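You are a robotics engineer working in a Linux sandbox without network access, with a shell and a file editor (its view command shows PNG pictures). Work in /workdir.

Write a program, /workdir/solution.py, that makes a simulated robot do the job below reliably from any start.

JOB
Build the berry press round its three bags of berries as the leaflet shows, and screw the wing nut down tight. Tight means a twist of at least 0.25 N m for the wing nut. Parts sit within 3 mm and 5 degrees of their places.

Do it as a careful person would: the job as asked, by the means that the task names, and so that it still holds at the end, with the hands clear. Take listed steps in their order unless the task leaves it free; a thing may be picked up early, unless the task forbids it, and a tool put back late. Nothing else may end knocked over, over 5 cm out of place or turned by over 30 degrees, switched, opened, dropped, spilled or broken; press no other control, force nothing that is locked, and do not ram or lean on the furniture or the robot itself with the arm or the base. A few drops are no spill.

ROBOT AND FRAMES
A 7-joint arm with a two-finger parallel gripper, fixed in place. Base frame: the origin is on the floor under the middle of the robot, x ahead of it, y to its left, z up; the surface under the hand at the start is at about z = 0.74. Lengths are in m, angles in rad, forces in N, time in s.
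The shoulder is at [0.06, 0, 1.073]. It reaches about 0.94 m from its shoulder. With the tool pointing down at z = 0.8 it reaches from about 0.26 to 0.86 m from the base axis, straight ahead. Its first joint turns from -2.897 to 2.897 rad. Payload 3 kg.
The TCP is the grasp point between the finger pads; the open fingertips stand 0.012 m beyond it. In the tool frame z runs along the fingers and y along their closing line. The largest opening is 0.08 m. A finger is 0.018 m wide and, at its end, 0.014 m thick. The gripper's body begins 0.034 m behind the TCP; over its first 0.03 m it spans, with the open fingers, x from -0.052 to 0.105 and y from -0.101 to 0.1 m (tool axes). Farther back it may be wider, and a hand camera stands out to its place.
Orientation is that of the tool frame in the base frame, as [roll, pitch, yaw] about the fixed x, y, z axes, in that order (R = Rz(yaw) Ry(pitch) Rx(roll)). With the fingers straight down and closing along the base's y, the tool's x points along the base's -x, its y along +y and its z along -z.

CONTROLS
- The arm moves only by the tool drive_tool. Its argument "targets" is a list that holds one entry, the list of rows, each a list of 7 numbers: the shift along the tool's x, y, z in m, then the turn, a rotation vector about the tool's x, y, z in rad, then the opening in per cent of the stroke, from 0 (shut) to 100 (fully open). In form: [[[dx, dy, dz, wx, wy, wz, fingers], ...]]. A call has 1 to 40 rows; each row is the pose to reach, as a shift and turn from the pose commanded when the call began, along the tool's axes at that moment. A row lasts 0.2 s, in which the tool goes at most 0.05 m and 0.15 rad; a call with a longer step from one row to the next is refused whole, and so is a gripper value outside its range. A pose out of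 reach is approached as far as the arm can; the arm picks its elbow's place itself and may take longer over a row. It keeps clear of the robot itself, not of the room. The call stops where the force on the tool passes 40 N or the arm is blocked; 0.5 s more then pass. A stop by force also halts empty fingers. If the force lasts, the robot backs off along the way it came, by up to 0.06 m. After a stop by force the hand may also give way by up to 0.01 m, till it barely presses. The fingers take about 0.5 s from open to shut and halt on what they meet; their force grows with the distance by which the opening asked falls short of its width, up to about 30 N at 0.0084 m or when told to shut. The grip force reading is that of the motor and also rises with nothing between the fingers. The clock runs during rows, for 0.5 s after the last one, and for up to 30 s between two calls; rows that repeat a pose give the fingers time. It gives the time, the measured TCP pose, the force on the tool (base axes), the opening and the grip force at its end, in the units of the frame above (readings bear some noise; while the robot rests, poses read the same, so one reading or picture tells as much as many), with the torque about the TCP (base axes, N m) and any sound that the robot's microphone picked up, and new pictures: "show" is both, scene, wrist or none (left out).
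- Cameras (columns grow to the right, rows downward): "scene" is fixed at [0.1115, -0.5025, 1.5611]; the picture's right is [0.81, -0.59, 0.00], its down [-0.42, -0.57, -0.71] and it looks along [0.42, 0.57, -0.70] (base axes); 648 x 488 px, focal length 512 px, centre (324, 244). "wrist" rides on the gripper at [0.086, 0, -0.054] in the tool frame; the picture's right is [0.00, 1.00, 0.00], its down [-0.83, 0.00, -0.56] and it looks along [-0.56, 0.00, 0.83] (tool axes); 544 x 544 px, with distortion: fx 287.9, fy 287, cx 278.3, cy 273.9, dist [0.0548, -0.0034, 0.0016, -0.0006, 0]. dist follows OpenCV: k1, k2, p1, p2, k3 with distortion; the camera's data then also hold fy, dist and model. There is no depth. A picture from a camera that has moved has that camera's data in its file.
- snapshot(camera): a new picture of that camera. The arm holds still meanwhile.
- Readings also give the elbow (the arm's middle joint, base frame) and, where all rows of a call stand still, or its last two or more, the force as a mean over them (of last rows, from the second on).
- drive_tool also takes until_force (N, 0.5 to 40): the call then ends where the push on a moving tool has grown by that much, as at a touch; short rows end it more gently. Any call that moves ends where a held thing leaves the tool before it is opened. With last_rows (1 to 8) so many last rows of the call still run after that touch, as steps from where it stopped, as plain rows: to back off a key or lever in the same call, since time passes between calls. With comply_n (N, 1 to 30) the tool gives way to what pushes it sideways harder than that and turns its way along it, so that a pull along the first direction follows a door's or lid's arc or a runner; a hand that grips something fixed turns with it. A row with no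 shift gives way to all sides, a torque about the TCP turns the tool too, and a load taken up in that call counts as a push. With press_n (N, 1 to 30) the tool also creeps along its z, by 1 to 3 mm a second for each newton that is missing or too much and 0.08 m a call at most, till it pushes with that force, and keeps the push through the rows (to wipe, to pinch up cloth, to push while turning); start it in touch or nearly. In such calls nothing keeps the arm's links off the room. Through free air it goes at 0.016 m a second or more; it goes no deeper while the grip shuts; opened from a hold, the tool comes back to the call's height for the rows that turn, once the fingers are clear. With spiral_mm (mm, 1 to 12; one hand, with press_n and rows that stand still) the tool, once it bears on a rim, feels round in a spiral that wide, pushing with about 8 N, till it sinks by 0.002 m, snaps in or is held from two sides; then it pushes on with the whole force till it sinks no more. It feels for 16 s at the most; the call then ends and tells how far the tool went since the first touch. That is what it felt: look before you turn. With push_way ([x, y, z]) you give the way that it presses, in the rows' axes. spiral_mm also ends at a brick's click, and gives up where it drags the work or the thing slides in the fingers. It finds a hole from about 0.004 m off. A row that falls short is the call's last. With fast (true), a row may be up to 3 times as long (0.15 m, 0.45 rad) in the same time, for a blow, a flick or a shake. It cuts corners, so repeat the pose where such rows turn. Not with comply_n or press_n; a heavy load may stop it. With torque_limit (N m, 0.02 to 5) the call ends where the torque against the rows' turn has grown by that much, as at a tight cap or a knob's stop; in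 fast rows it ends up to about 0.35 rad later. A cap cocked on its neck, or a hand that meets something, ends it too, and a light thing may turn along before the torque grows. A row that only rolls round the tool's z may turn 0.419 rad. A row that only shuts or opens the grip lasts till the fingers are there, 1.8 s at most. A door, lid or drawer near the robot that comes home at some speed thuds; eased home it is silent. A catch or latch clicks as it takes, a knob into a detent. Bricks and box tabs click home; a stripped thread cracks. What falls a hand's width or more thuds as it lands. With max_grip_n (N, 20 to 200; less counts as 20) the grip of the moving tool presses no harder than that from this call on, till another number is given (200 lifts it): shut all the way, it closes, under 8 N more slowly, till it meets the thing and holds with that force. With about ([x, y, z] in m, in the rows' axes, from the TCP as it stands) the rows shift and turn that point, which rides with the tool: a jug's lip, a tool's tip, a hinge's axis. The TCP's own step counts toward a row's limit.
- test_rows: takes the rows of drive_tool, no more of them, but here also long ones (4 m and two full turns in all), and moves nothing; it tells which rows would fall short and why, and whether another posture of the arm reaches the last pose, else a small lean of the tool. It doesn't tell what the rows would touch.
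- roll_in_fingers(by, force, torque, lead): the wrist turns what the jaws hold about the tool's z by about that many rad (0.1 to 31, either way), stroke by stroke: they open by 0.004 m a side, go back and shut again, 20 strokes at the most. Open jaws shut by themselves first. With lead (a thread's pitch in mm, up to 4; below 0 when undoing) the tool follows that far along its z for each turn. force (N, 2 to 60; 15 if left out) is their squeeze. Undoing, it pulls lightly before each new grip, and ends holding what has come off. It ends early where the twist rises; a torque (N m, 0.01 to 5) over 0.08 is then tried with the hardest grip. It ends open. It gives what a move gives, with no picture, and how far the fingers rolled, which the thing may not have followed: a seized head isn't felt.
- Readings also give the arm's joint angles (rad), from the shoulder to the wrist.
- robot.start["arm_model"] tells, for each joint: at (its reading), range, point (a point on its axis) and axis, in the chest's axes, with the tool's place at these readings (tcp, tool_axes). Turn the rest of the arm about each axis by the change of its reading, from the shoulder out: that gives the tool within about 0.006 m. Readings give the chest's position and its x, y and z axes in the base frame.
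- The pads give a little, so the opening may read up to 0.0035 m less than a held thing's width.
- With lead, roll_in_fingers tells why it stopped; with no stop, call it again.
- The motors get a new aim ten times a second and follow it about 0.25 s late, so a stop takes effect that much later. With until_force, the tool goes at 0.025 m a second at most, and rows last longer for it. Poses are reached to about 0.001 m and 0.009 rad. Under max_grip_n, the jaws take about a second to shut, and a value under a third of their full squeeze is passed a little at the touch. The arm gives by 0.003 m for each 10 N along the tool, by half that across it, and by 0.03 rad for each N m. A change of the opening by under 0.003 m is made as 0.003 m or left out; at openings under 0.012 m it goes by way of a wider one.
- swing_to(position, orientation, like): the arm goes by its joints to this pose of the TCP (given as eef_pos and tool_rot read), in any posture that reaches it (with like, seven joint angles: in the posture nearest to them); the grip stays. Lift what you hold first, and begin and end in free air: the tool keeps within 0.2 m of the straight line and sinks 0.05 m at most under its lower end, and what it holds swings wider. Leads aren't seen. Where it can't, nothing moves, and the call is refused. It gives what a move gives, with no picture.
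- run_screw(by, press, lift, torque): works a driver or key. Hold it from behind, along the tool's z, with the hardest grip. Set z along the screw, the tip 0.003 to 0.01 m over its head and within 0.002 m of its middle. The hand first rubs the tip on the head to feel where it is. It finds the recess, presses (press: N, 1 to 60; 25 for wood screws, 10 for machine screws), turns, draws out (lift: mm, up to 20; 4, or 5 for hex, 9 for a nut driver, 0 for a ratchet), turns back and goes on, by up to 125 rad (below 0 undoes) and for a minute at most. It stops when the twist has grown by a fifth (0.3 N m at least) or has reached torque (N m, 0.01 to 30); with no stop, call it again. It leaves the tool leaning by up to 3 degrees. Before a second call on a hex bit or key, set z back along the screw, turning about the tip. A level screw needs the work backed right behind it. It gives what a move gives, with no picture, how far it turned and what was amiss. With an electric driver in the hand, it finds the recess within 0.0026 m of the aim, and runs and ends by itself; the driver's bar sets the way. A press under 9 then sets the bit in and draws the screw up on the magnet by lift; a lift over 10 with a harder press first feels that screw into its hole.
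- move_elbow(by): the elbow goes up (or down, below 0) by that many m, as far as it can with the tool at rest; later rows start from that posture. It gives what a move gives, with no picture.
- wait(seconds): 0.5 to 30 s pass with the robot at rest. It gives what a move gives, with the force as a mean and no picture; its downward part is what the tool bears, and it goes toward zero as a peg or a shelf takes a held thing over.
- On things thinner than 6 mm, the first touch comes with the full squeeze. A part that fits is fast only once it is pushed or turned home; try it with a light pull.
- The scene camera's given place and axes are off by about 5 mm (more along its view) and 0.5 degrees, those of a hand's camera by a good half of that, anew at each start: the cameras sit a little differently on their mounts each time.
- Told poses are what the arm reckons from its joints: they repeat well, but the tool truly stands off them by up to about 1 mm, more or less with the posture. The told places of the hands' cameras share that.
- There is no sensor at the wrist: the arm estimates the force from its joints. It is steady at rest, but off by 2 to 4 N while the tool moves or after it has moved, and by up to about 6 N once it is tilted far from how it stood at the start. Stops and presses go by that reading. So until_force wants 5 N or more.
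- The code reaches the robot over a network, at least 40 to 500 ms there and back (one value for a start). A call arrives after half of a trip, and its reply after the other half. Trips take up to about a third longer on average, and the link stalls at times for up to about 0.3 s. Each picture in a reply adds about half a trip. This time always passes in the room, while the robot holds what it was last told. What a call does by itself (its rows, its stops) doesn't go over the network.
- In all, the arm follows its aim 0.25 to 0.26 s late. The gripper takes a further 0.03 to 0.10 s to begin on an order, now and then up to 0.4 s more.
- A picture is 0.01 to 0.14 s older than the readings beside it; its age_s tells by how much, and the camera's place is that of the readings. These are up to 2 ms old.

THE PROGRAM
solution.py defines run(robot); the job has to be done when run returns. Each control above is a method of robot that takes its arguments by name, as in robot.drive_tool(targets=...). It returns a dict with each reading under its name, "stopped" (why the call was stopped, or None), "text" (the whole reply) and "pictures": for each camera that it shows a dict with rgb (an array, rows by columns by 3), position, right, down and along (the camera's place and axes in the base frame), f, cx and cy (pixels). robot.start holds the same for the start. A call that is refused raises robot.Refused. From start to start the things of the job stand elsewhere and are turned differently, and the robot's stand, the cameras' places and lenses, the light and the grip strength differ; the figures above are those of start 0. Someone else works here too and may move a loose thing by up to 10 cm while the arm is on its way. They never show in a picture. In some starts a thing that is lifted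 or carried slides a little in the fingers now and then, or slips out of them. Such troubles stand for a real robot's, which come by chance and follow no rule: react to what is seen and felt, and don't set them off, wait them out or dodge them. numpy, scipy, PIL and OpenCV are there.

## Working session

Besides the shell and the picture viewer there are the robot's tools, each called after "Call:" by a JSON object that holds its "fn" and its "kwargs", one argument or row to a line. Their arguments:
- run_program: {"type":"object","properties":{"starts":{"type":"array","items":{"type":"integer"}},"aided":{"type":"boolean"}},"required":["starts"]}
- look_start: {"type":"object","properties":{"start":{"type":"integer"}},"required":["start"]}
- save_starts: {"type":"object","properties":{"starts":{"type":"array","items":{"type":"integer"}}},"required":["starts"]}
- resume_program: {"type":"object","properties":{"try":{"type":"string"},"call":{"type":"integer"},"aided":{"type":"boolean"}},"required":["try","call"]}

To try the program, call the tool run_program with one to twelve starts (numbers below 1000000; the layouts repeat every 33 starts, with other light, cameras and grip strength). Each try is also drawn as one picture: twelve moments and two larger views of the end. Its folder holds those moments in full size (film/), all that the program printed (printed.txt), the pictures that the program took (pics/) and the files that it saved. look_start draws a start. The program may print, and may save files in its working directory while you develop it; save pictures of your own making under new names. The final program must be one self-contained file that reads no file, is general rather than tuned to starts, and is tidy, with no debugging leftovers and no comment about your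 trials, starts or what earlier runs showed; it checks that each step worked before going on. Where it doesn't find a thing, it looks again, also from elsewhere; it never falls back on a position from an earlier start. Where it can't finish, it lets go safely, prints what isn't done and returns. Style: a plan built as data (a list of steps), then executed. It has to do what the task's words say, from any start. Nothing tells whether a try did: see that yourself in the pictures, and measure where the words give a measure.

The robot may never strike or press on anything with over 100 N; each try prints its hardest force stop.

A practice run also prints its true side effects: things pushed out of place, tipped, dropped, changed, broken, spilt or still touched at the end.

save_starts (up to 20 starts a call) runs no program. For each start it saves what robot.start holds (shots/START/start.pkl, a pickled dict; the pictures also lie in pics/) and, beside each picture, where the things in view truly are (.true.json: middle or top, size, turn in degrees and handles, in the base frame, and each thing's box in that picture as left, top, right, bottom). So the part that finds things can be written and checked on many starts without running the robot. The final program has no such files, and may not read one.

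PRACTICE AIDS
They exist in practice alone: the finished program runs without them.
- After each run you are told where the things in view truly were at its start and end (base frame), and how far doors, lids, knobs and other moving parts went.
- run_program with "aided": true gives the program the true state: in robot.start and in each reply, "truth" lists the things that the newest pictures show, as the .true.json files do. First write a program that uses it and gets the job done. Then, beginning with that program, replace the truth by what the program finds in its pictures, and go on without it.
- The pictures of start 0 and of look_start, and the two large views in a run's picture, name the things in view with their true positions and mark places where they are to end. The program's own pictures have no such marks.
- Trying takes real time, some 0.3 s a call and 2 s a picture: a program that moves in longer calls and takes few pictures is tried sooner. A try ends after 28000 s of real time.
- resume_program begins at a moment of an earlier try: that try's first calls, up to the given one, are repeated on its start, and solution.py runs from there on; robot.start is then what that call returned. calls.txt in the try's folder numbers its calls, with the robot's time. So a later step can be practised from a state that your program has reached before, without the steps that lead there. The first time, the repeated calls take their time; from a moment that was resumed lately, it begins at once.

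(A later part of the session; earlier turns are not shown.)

View /workdir/tmp/o.png

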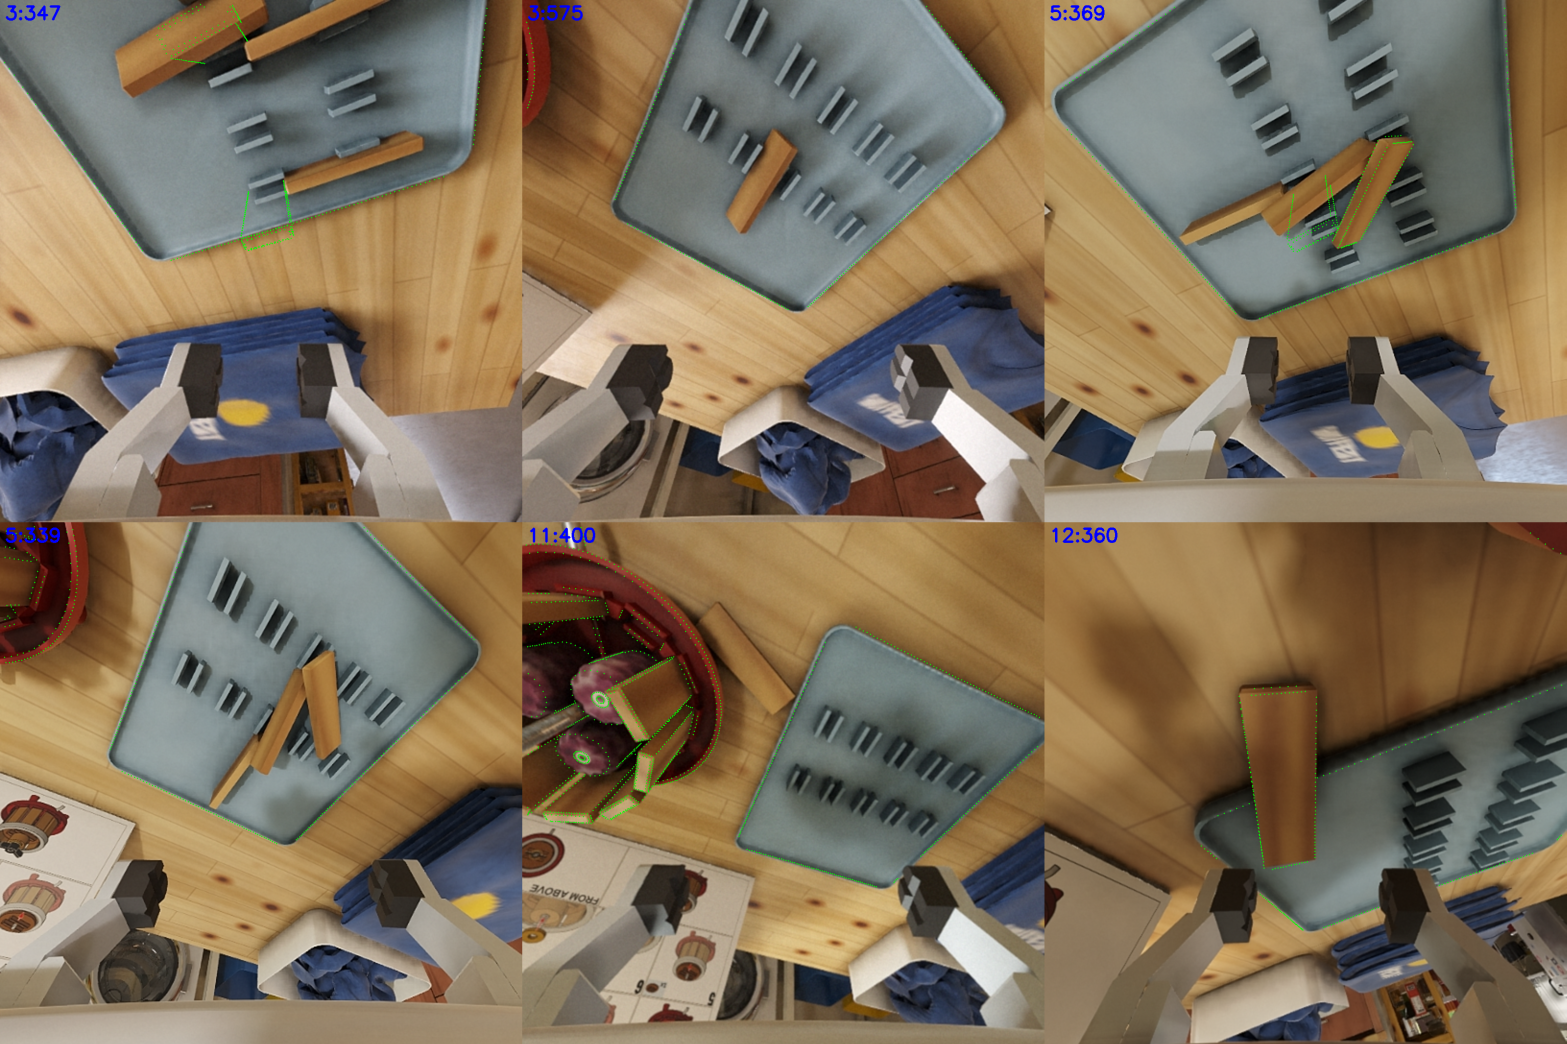

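```bash
cd /workdir; wc -l dev/p*.py; cat dev/p6_job.py | sed -n 1,470p
```

```text
   98 dev/p1_geo.py
  224 dev/p2_shapes.py
  159 dev/p3_view.py
  149 dev/p4_find.py
  160 dev/p5_arm.py
  912 dev/p6_job.py
 1702 total
# ---------------------------------------------------------------- the parts and how they are handled

@dataclass(eq=False)
class Part:
    """Heights are those of the part's underside above the table."""
    shape: Shape
    count: int
    width: float            # between the pads
    slack: float            # how much wider the jaws open to take it
    grips: list             # poses of the hand in the part's frame
    turns: tuple = ()       # turns about its axis that are as good in its seat
    entry: float = 0.0      # where it begins to enter its seat
    engaged: float = 0.0    # from here down it may be let go
    room: float = 1.2 * MM  # kept between the hand and the press
    tolerance: float = 2.6 * MM
    play: tuple = (1.2 * MM, 1.2 * MM, 0.0)
    levels: tuple = (4 * MM,)       # at which it is searched for
    sure: float = 0.62              # a fit that scores less is in doubt
    wobble: tuple = (2 * MM, 0.4 * MM, 2 * MM, 0.01, 0.05, 0.01)
    askew: float = 0.0              # how much wider it may be where it is taken at a slant
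    holder: Shape = None            # what stays on the tray where it is taken
    becomes: "Part" = None          # of a fallen part: what it is once it has been set down or tipped over
    righted: np.ndarray = None      # the frame that it then has
    spots: list = None              # where on a tray it is set down, if not on the bare table

    @property
    def kind(self):
        return self if self.becomes is None else self.becomes.kind


@dataclass(eq=False)
class Thing:
    part: Part
    pose: np.ndarray
    missed: tuple = ()      # the hand's poses in which the fingers missed it


def alike(one, other):
    return one.part is other.part and apart(one.pose, other.pose) < 7 * MM


ALL_ROUND = np.arange(0, 360, 10) * DEG
BOTH_WAYS = np.array([0, math.pi])
FLOOR, SOCKET_TOP, STAVE_TOP, SPINDLE_TOP = 36 * MM, 51 * MM, 151 * MM, 194 * MM
BARE_PLACES = [upright(x, y, TABLE, yaw) for x, y, yaw in grid(np.arange(0.3, 0.47, 0.04), np.arange(-0.25, 0.51, 0.05), ALL_ROUND)
               if math.hypot(x, y) > 0.42]
FOREGROUND = [upright(0.38, y, TABLE) for y in (0.45, 0.15, -0.15)]
NEAR_SIDE = [upright(-0.128, y, 4 * MM, yaw) for y, yaw in grid(span(0.1, 0.025), ALL_ROUND)]       # of a tray
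MIDDLE = [upright(x, y, 4 * MM, yaw) for x, y, yaw in grid(span(0.06, 0.03), span(0.03, 0.03), ALL_ROUND)]

BAGS = Part(BAG, 3, 46.5 * MM, 22 * MM, [hand_at(69 * MM * UP, yaw, lean * DEG) for lean in (13, 17, 21) for yaw in ALL_ROUND],
            ALL_ROUND, entry=SOCKET_TOP, engaged=FLOOR + 3.5 * MM)
STAVES = Part(STAVE, 10, 9.3 * MM, 18 * MM,
              [hand_at(z * MM * UP, yaw, lean * DEG) for z, lean in ((117, 0), (116, 10), (115, 20), (115, 30), (121, 0)) for yaw in BOTH_WAYS],
              BOTH_WAYS, entry=SOCKET_TOP, engaged=SOCKET_TOP - 2.5 * MM, room=2.7 * MM, play=(2.5 * MM, 0.7 * MM, 0.0),
              holder=SLOT, righted=np.eye(4), spots=NEAR_SIDE)
HOOPS = Part(HOOP, 1, 15 * MM, 24 * MM,
             [hand_at(74 * MM * heading(at) + 23.5 * MM * UP, at + side * math.pi / 2) for at in ALL_ROUND for side in (1, -1)],
             ALL_ROUND, entry=STAVE_TOP, engaged=STAVE_TOP - 4 * MM, tolerance=2.1 * MM, sure=0.78,
             wobble=(1.5 * MM, 0.7 * MM, 2 * MM, 0.03, 0.04, 0.02))
BOARDS = Part(BOARD, 1, 45.8 * MM, 16 * MM, [hand_at(30 * MM * heading(yaw) + 27.2 * MM * UP, yaw) for yaw in BOTH_WAYS],
              BOTH_WAYS, entry=SPINDLE_TOP, engaged=118 * MM, sure=0.78)
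BLOCKS = Part(BLOCK, 1, 52 * MM, 18 * MM, [hand_at(24.5 * MM * UP, yaw) for yaw in ALL_ROUND],
              ALL_ROUND, entry=SPINDLE_TOP, engaged=146 * MM, sure=0.75)
WASHERS = Part(WASHER, 1, 39.4 * MM, 7.5 * MM, [hand_at(z * MM * UP, yaw) for z in (10, 13) for yaw in ALL_ROUND],
               ALL_ROUND, entry=SPINDLE_TOP, engaged=186 * MM, levels=(12 * MM, 4 * MM), sure=0.75, holder=PEDESTAL)
NUTS = Part(NUT, 1, 30.8 * MM, 18 * MM, [hand_at(24 * MM * UP, yaw) for yaw in BOTH_WAYS],
            ALL_ROUND, entry=SPINDLE_TOP, engaged=191 * MM)
ON_TRAYS = (BAGS, HOOPS, BOARDS, BLOCKS, WASHERS, NUTS)
PARTS = (STAVES, *ON_TRAYS)


def lying_grips(level, ends, alongs, backs, leans, rolls=(0,), skews=(0,)):
    """Grips across a lying part, towards one end of it and with the camera beyond that end; in mm and degrees."""
    return [upright(yaw=end * DEG) @ frame((along * MM, 0, level * MM), spin([roll * DEG, 0, 0]))
            @ hand_at(np.zeros(3), math.pi + skew * DEG, -lean * DEG) @ frame((0, 0, -back * MM))
            for end, along, back, lean, roll, skew in grid(ends, alongs, backs, leans, rolls, skews)]


FALLEN = (
    Part(FLAT_STAVE, 0, 34 * MM, 11 * MM, lying_grips(5, (0, 180), range(46, 20, -4), (5, 8.3, 10), (0, 15), (-15, 0, 15)),
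         levels=(3 * MM, 19 * MM), wobble=(2 * MM, 0.7 * MM, 2 * MM, 0.1, 0.05, 0.01),
         becomes=STAVES, righted=frame((-57.5 * MM, 0, 5 * MM), [[0, 0, 1], [1, 0, 0], [0, 1, 0]])),
    Part(EDGE_STAVE, 0, 9.3 * MM, 12 * MM, lying_grips(28, (0, 180), range(46, 20, -4), (2, 7), (0, 15)),
         becomes=STAVES, righted=frame((-57.5 * MM, 0, 17 * MM), [[0, 0, 1], [0, -1, 0], [1, 0, 0]])),
)
# A toppled bag is taken anyhow and laid out in the open, where it can be taken by its head and stood up.
LAID_OUT = Part(LYING_BAG, 0, 46.5 * MM, 22 * MM, lying_grips(23, [0], [20], [3], [25]),
                becomes=BAGS, righted=frame((-39 * MM, 0, 23 * MM), [[0, 0, 1], [0, 1, 0], [-1, 0, 0]]))
TOPPLED = Part(LYING_BAG, 0, 46.5 * MM, 30 * MM, lying_grips(23, (0, 180), (0, 7, 14, 21), [4], (0, 15, -15, -30), (0, -15, 15), (0, -30, 30)),
               askew=16 * MM, becomes=LAID_OUT, righted=np.eye(4))


def rear_corner(shape):
    return shape.hull[np.argmax(shape.hull @ [-0.1, 0, 1])] * [1, 0, 1]


def to_tip(shape, becomes, landing):
    """A tumbled part that the shut fingertips, set behind its upper rear corner, tip over its front edge."""
    place = rear_corner(shape) + (-9 * MM - TIPPING_GAP, 0, 12 * MM - TIPPING_DEPTH)
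    return Part(shape, 0, 0.0, 0.0, [hand_at(place, yaw) for yaw in BOTH_WAYS], becomes=becomes, righted=landing)


def to_lay_out(shape, width, becomes):
    """A part on its side, taken by its two faces."""
    grips = [hand_at((rear_corner(shape)[2] - 8 * MM) * UP, yaw + math.pi / 2) for yaw in BOTH_WAYS]
    return Part(shape, 0, width, 16 * MM, grips, becomes=becomes, righted=shape.barrel.pose @ becomes.shape.barrel.back, spots=MIDDLE)


# The block or the nut on its side is laid out on a tray, where it does not slide, and is tipped upright there.
TIPPING_GAP, TIPPING_DEPTH = 5 * MM, 7 * MM
LAID_BLOCK = to_tip(LYING_BLOCK, BLOCKS, upright(41 * MM))
LAID_NUT = to_tip(LYING_NUTS[0], NUTS, upright(29 * MM, yaw=math.pi / 2))
ON_SIDE = (*(to_lay_out(shape, 25.5 * MM, LAID_NUT) for shape in LYING_NUTS), to_lay_out(LYING_BLOCK, 29.5 * MM, LAID_BLOCK))
ON_WINGS = to_tip(UPSET_NUT, ON_SIDE[0], upright(22 * MM))
TUMBLED = (*ON_SIDE, ON_WINGS)
TO_TIP = (LAID_BLOCK, LAID_NUT, ON_WINGS)

SLIDES = grid(span(6 * MM, 1.5 * MM), [0], np.arange(-9, 13, 1.5) * MM, [0], span(14 * DEG, DEG), [0])
NUDGES = grid(span(6 * MM, MM), span(6 * MM, MM), [0], [0], [0], span(3 * DEG, DEG))
ROLLS = grid(span(6 * MM, 1.5 * MM), span(30 * MM, 1.5 * MM), [0], [0], [0], span(8 * DEG, 4 * DEG))
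PERCHES = grid(span(4 * MM, 2 * MM), span(4 * MM, 2 * MM), np.arange(0, 25, 2) * MM, span(0.06, 0.03), span(0.06, 0.03), [0])
TURNS = grid([0], [0], span(3 * MM, 1.5 * MM), [0], [0], span(60 * DEG, 3 * DEG))
RING_SHIFTS = grid(span(5 * MM, 0.5 * MM), span(5 * MM, 0.5 * MM), span(4 * MM, 4 * MM), [0], [0], [0])
SEARCH = np.array([(0, 0, 0), (0, 0, 0), (1, 0, 0), (-1, 0, 0), (0, 1, 0), (0, -1, 0), (2, 0, 0), (-2, 0, 0)])

SURVEYS = (  # x, y, distance of the camera, turn of the hand against its bearing
    [(0.64, 0.45, 0.43, 160 * DEG), (0.62, 0.13, 0.43, 160 * DEG), (0.62, -0.19, 0.43, 160 * DEG)],
    [(x, y, 0.33, 90 * DEG) for x, ys in ((0.5, (-0.25, 0.0, 0.25, 0.5)), (0.7, (0.5, 0.25, 0.0, -0.25))) for y in ys],
)
CALIBRATION_POSES = (  # turn against the bearing, offset from the spindle, height, lean
    (170 * DEG, 0.01, 0.25, 0.0), (85 * DEG, 0.01, 0.25, 0.2), (0.0, 0.03, 0.26, 0.4), (0.0, -0.03, 0.24, -0.15), (-90 * DEG, 0.01, 0.25, 0.0))
TIGHT = 0.55


# ---------------------------------------------------------------- the job

class Job:
    def __init__(self, robot):
        self.arm = Arm(robot)
        self.pan = None
        self.trays = []
        self.loose = []         # things still to be fitted
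        self.built = []         # things in the press, with poses in the pan's frame
        self.held = None        # the thing in the hand, with its pose in the hand's frame
        self.taken_from = None
        self.mirages = []       # sightings that a close look did not bear out
        self.holders = []       # shapes and poses of the holders from which parts were taken
        self.leads = []         # where fallen staves are looked for, the likeliest place first
        self.tray_home = None

    # -------- what is where

    def press(self):
        return [] if self.pan is None else [(PAN, self.pan)] + [(t.part.shape, self.pan @ t.pose) for t in self.built]

    def fixtures(self):
        return self.press() + [(TRAY, pose) for pose in self.trays] + self.holders

    def scenery(self, without=None):
        return self.fixtures() + [(t.part.shape, t.pose) for t in self.loose if t is not without]

    def in_hand(self):
        return [(self.held.part.shape, self.arm.pose @ self.held.pose)] if self.held else []

    def tray_under(self, pose):
        return next((tray for tray in self.trays if np.all(np.abs((inverse(tray) @ pose)[:2, 3]) < (0.167, 0.14))), None)

    def ground(self, pose):
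        return TABLE + (0.0 if self.tray_under(pose) is None else 4 * MM)

    # -------- moving about

    def go(self, *targets, **options):
        """A move that nothing should stop."""
        stopped = self.arm.move(*targets, **options)
        self.check_hold()
        if stopped:
            raise Trouble(f"the arm was stopped: {stopped}")

    def check_hold(self):
        if self.held and self.arm.gap < self.held.part.width - 5 * MM:
            part, self.held = self.held.part, None
            self.loose.append(Thing(part, self.taken_from))
            self.note_loss(part, self.arm.pose)
            raise Trouble(f"the {part.shape.name} slipped out of the fingers")

    def note_loss(self, part, place):
        if part.kind is STAVES:
            self.leads = [place] + [lead for lead in self.leads if apart(lead, place) > 0.08]

    def safe_height(self, hand, over_press):
        """The height of the hand at which it and its load clear the things below."""
        points = hand_points(self.arm.gap)
        if self.held:
            points = np.vstack([points, carry(self.held.pose, self.held.part.shape.hull)])
        return TABLE + (0.222 if over_press else 0.142) - (points @ hand[2, :3]).min()

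    def travel(self, target):
        """Up, over and down to the target."""
        if self.arm.contorted():
            self.go(at_height(self.arm.aim, max(self.arm.aim[2, 3], self.safe_height(self.arm.aim, True) + 0.06)))
            self.arm.unwind(hand_at(SHOULDER + 0.5 * heading(bearing(self.arm.aim)) + 0.08 * UP, bearing(self.arm.aim)))
        start = self.arm.aim
        route = [at_height(start, max(start[2, 3], self.safe_height(start, self.pan is None or apart(start, self.pan) < 0.15)))]
        end = at_height(target, max(target[2, 3], self.safe_height(target, self.pan is None or apart(target, self.pan) < 0.15)))
        legs = math.ceil(apart(start, target) / 0.15)
        for k in range(1, legs):
            stop = between(route[0], end, k / legs)
            stop = at_height(stop, max(stop[2, 3], self.safe_height(stop, self.pan is None or apart(stop, self.pan) < 0.25)))
            while stretch(stop) > LONGEST_STRETCH:
                stop = shifted(stop, -0.01 * heading(bearing(stop)))
            route.append(stop)
        self.go(route[0], *route, end, end, target, target, rest=0)
        self.arm.settle()

    def viewpoint(self, place, distance, turn, lean=0.3):
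        """The reachable pose of the hand from which the camera has the place in the middle of its free view."""
        yaw = bearing(frame(place)) + turn
        for lean in np.arange(lean, -0.5, -0.1):
            hand = hand_at(place, yaw, lean)
            camera = hand @ self.arm.mount
            ray = camera[:3, :3] @ [0, -0.28, 0.96]
            hand = shifted(hand, place - distance * ray - camera[:3, 3])
            if reachable(hand):
                return hand
        while stretch(hand) > EASY_STRETCH:
            hand = shifted(hand, -0.01 * heading(bearing(hand)))
        return hand

    def look_from(self, hand):
        self.travel(hand)
        return self.arm.look()

    def handiest(self, hands, opening, things, also=lambda hand: 0.0):
        """The index of the pose with the most room and the least stretch, or None if none will do."""
        points, now = hand_points(opening), tilt_and_yaw(self.arm.aim)[1]
        costs = []
        for hand in hands:
            cost = math.inf
            if reachable(hand):
                body = carry(hand, points)
                room = clearance(body, things)
                if room > 0.5 * MM and body[:, 2].min() > self.ground(hand) + 0.5 * MM:
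                    tilt, yaw = tilt_and_yaw(hand)
                    cost = (max(0.0, 7 * MM - room) / MM + 0.3 * max(0.0, stretch(hand) - EASY_STRETCH) / MM
                            + 4 * np.linalg.norm(tilt) + 0.2 * abs(yaw - now) + also(hand))
            costs.append(cost)
        return int(np.argmin(costs)) if min(costs) < math.inf else None

    # -------- finding things

    def survey(self):
        """Looks over the table until the pan and all loose parts are found."""
        if not self.held:
            self.arm.opening = FULLY_OPEN
        fallen, views = self.find_fallen(), []
        for stops in SURVEYS:
            if abs(stops[-1][1] - self.arm.aim[1, 3]) < abs(stops[0][1] - self.arm.aim[1, 3]):
                stops = stops[::-1]
            views += [self.look_from(self.viewpoint(np.array([x, y, TABLE]), distance, turn)) for x, y, distance, turn in stops]
            if self.pan is None:
                self.pan = self.pan_among(views, ROUGHLY_RESTING)
            if self.pan is not None and self.take_stock(views, fallen):
                return
        if self.pan is None:
            raise Trouble("the pan is not to be seen")

    def pan_among(self, views, sigma=RESTING):
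        """The pan's pose as seen best, wherever it stands in the views."""
        found = []
        for view in views:
            found += sightings(view, PAN, TABLE, view.eye, 0.3, self.in_hand(), 4, sigma)
            if self.built:
                riders = [(t.part.shape, t.pose) for t in self.built]
                guesses = [pose for _, pose in found]
                if any(shape is HOOP for shape, _ in riders):
                    guesses += sweep(view, HOOP, TABLE + 133.5 * MM, view.eye, 0.3, 2)
                found = [self.loaded_pan(view, guess, riders) for guess in guesses]
        score, pose = max(found, key=lambda sighting: sighting[0], default=(0.0, None))
        return at_height(pose, TABLE) if score > 0.5 else None

    def loaded_pan(self, view, guess, riders):
        """Fits the pan at a guessed place, with what is built on it, over all its turns."""
        fits = []
        for yaw in yaw_of(self.pan) + span(45 * DEG, 3 * DEG):
            pose = upright(*guess[:2, 3], TABLE, yaw)
            things = [(PAN, pose)] + [(shape, pose @ seat) for shape, seat in riders]
            seen = [(view.edges(shape, place, things + self.in_hand()), place) for shape, place in things]
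            fits.append((sum(len(edges) * view.scores(edges, place, view.soft) for edges, place in seen), pose, things))
        _, pose, things = max(fits, key=lambda fit: fit[0])
        return track(view, PAN, pose, things[1:] + self.in_hand(), NUDGES, RESTING)[::-1]

    def take_stock(self, views, fallen):
        """Lists the trays and the loose parts anew; tells whether all were found."""
        trays = [sighting for view in views for sighting in sightings(view, TRAY, TABLE, view.eye, 0.25, self.press(), 3)]
        self.trays, self.loose = [], list(fallen)
        for score, pose in sorted(trays, key=lambda sighting: -sighting[0]):
            if score > 0.45 and all(apart(pose, tray) > 0.27 for tray in self.trays):
                self.trays.append(turned_like(pose, upright(), math.pi))
        found = self.in_slots(views) + self.search(views, ON_TRAYS)
        self.accept([(score, thing) for score, thing in found if self.tray_under(thing.pose) is not None])
        self.accept(found + self.search(views, (STAVES, TOPPLED, *TUMBLED)))
        return not any(self.missing(part) for part in PARTS)

    def missing(self, part):
        return max(0, part.count - sum(thing.part.kind is part for thing in self.built + self.loose + [self.held] if thing))

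    def in_slots(self, views):
        """The best sighting of a stave at each of the slots, whichever tray has them."""
        found = []
        for tray, slot in itertools.product(self.trays if self.missing(STAVES) else (), SLOT_PLACES):
            seen = [(score, Thing(STAVES, pose)) for view in views
                    for score, pose in sightings(view, STAVE, TABLE + slot[2], carry(tray, slot), 16 * MM, self.press(), 2)
                    if score > 0.42 and abs(wrapped(yaw_of(pose) - yaw_of(tray), math.pi)) < 6 * DEG]
            found += sorted(seen, key=lambda sighting: -sighting[0])[:1]
        return found

    def search(self, views, parts):
        """Scored sightings of the missing parts; one in an odd place, perhaps a picture on the leaflet, needs a second view."""
        seen = [(score, Thing(part, pose), view)
                for part in parts if self.missing(part.kind) for level in part.levels for view in views
                for score, pose in sightings(view, part.shape, TABLE + level, view.eye, 0.3, self.press(), 3 + 3 * self.missing(part.kind))
                if score > 0.48]
        found, far_end = [], max((tray[0, 3] + 0.2 for tray in self.trays), default=math.inf)
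        for score, thing, view in seen:
            if thing.part in ON_TRAYS + TUMBLED and self.tray_under(thing.pose) is not None:
                found.append((score, thing))
            elif thing.pose[0, 3] < far_end and any(alike(thing, again) for _, again, other in seen if other is not view):
                found.append((score - 0.2, thing))
        return found

    def accept(self, found):
        """Lists the best sightings that leave each other room, as many as are missing."""
        for _, thing in sorted(found, key=lambda sighting: -sighting[0]):
            taken = self.press() + [(t.part.shape, t.pose) for t in self.loose]
            if (self.missing(thing.part.kind) and not any(alike(thing, t) for t in self.mirages + self.loose)
                    and not any(overlap((thing.part.shape, thing.pose), other) for other in taken)):
                self.loose.append(thing)

    def find_fallen(self):
        """Looks from three sides for staves that lie near the place where one was lost."""
        if not self.leads or sum(thing.part is STAVES for thing in self.built) == STAVES.count:
            return []
        place = at_height(self.leads[0], TABLE)[:3, 3]
        views = [self.look_from(self.viewpoint(place, 0.34, turn, 0.0)) for turn in (170 * DEG, 80 * DEG, -10 * DEG)]
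        return self.lying_in(views, place)

    def lying_in(self, views, place):
        fixed = self.fixtures()
        guesses = [(score, Thing(part, pose)) for part in FALLEN for level in part.levels for view in views
                   for score, pose in sightings(view, part.shape, TABLE + level, place, 0.2, fixed, 4)]
        tried, fits = [], []
        for _, thing in sorted(guesses, key=lambda guess: -guess[0]):
            if len(tried) < 14 and not any(alike(thing, other) for other in tried):
                tried.append(thing)
                score, pose = anneal(views, thing.part.shape, thing.pose, fixed)
                if score > 0.61 and lies_there(views, thing.part.shape, pose, fixed):
                    fits.append((score, Thing(thing.part, pose)))
        fallen = []
        for _, thing in sorted(fits, key=lambda fit: -fit[0]):
            if not (any(alike(thing, t) for t in self.mirages + fallen)
                    or any(overlap((thing.part.shape, thing.pose), (t.part.shape, t.pose), 3 * MM) for t in fallen)):
                fallen.append(thing)
        return fallen

    def calibrate(self):
        """Measures the camera's seat on the hand, and the pan, from five sides of the pan."""
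        views, poses = [], []
        for turn, offset, height, lean in CALIBRATION_POSES * 2:
            yaw = bearing(self.pan) + turn
            view = self.look_from(hand_at(self.pan[:3, 3] + offset * heading(yaw) + height * UP, yaw, lean))
            found = sightings(view, PAN, TABLE, self.pan[:3, 3], 0.15, [], 3, ROUGHLY_RESTING)
            if not found or found[0][0] < 0.5:
                self.pan = None
                self.survey()
                continue
            self.pan = at_height(upright(*found[0][1][:3, 3], yaw_of(found[0][1])), TABLE)
            views, poses = views[-4:] + [view], poses[-4:] + [found[0][1]]
            if len(views) == 5:
                mount, pan = calibrate(views, poses, self.arm.mount)
                fits = [refine([view], PAN, pan, [], RESTING) for view in views]
                if all(score > 0.6 and apart(pose, pan) < 0.9 * MM for pose, score in fits):
                    self.arm.mount = mount
                    self.pan = pan @ upright(yaw=SOCKETS[np.argmax(sum(spout_scores(view, pan, []) for view in views))])
                    return
                for view in views:
                    view.mount = self.arm.mount
        raise Trouble("the views of the pan do not agree")

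    def watch_pan(self, view):
        """Updates the pan's pose; tells whether it still stood where it was last seen."""
        others = self.scenery()[1:] + self.in_hand()
        if len(view.edges(PAN, self.pan, others)) < 60:
            return True
        pose, score = track(view, PAN, self.pan, others, NUDGES, (1.5 * MM, 1.5 * MM, 1e-5, 1e-5, 1e-5, 0.015))
        if score > 0.5:
            still, self.pan = apart(pose, self.pan) < 3 * MM, pose
            return still
        self.find_pan()
        return False

    def find_pan(self):
        for turn, distance in ((0.0, 0.42), (90 * DEG, 0.42), (170 * DEG, 0.48)):
            pan = self.pan_among([self.look_from(self.viewpoint(self.pan[:3, 3], distance, turn, 0.0))])
            if pan is not None:
                self.pan = pan
                return
        raise Trouble("the pan is not to be seen")

    def close_look(self, thing, hand):
        """Measures a loose thing from two places over the hand's grip on it, and from farther off if in doubt; tells whether it is there."""
        part, others = thing.part, self.scenery(thing)
        aside = min((shifted(hand, side * hand[:3, 1] + 0.1 * UP) for side in (-0.045, 0.045)), key=stretch)
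        views = [self.look_from(aside), self.look_from(shifted(hand, 0.07 * UP))]
        if part in FALLEN:
            score, pose = anneal(views, part.shape, thing.pose, others)
        else:
            score, pose = self.best_fit(views, thing, 0.025)
            if score < part.sure:
                wide = [self.look_from(self.viewpoint(thing.pose[:3, 3], 0.29, turn, 0.0)) for turn in (150 * DEG, 20 * DEG)]
                score, pose = max((score, pose), self.best_fit(wide, thing, 0.1), key=lambda fit: fit[0])
                if score > 0.45:
                    pose, _ = refine(views + wide, part.shape, pose, others, ANYHOW)
        if score < 0.45:
            return False
        if tilt_of(pose) < 3 * DEG:
            z = self.ground(pose) if pose[2, 3] < self.ground(pose) + 3 * MM else pose[2, 3]
            pose, _ = refine(views, part.shape, upright(*pose[:2, 3], z, yaw_of(pose)), others, RESTING)
        thing.pose = turned_like(pose, thing.pose, part.shape.period)
        return True

    def best_fit(self, views, thing, half):
        """The score and pose of the best fit to the views within this distance of where the thing was."""
        shape, others = thing.part.shape, self.scenery(thing)
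        levels = {round(z, 3) for z in (thing.pose[2, 3], self.ground(thing.pose))}
        guesses = [pose for z in levels for _, pose in sightings(views[-1], shape, z, thing.pose[:3, 3], half, others, 2)]
        if thing.part in TO_TIP:
            guesses.append(track(views[-1], shape, thing.pose, others, ROLLS, RESTING, thing.pose)[0])
        return max((triangulate(views, shape, pose, others) for pose in guesses), key=lambda fit: fit[0], default=(0.0, None))

    def look_down_on(self, bag):
        """Measures a lying bag from straight above; tells whether it is there."""
        view = self.look_from(self.viewpoint(bag.pose[:3, 3], 0.27, 160 * DEG))
        found = sightings(view, LYING_BAG, self.ground(bag.pose), bag.pose[:3, 3], 0.05, self.scenery(bag), 4)
        if not found or found[0][0] < 0.4:
            return False
        bag.pose = turned_like(found[0][1], bag.pose, math.pi)
        if bag.part is LAID_OUT:
            bag.pose = max((bag.pose @ upright(yaw=end) for end in BOTH_WAYS), key=self.ring_score)
        return True

    def ring_score(self, bag):
        """Looks at one end of a laid-out bag for the ring that ties its head."""
        view = self.look_from(shifted(bag @ LAID_OUT.grips[0], 0.05 * UP))
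        return view.scores(BAG.top, bag @ LAID_OUT.righted @ step_of(RING_SHIFTS), view.sharp).max()

    # -------- taking a part

    def next_loose(self, part):
        """The nearest of its kind, the awkward ones last; but the farthest bag, so that the tray is drawn near only once."""
        if not any(thing.part.kind is part for thing in self.loose):
            self.survey()
        things = [thing for thing in self.loose if thing.part.kind is part]
        if not things:
            self.mirages = []
            self.leads = self.leads[1:] or [*sorted(self.trays, key=lambda tray: -tray[1, 3])[:1], self.pan, *FOREGROUND]
            raise Trouble(f"no {part.shape.name} is to be seen")
        return min(things, key=lambda t: (t.part is not part, len(t.missed), apart(t.pose, frame(SHOULDER)) * (-1 if part is BAGS else 1)))
```

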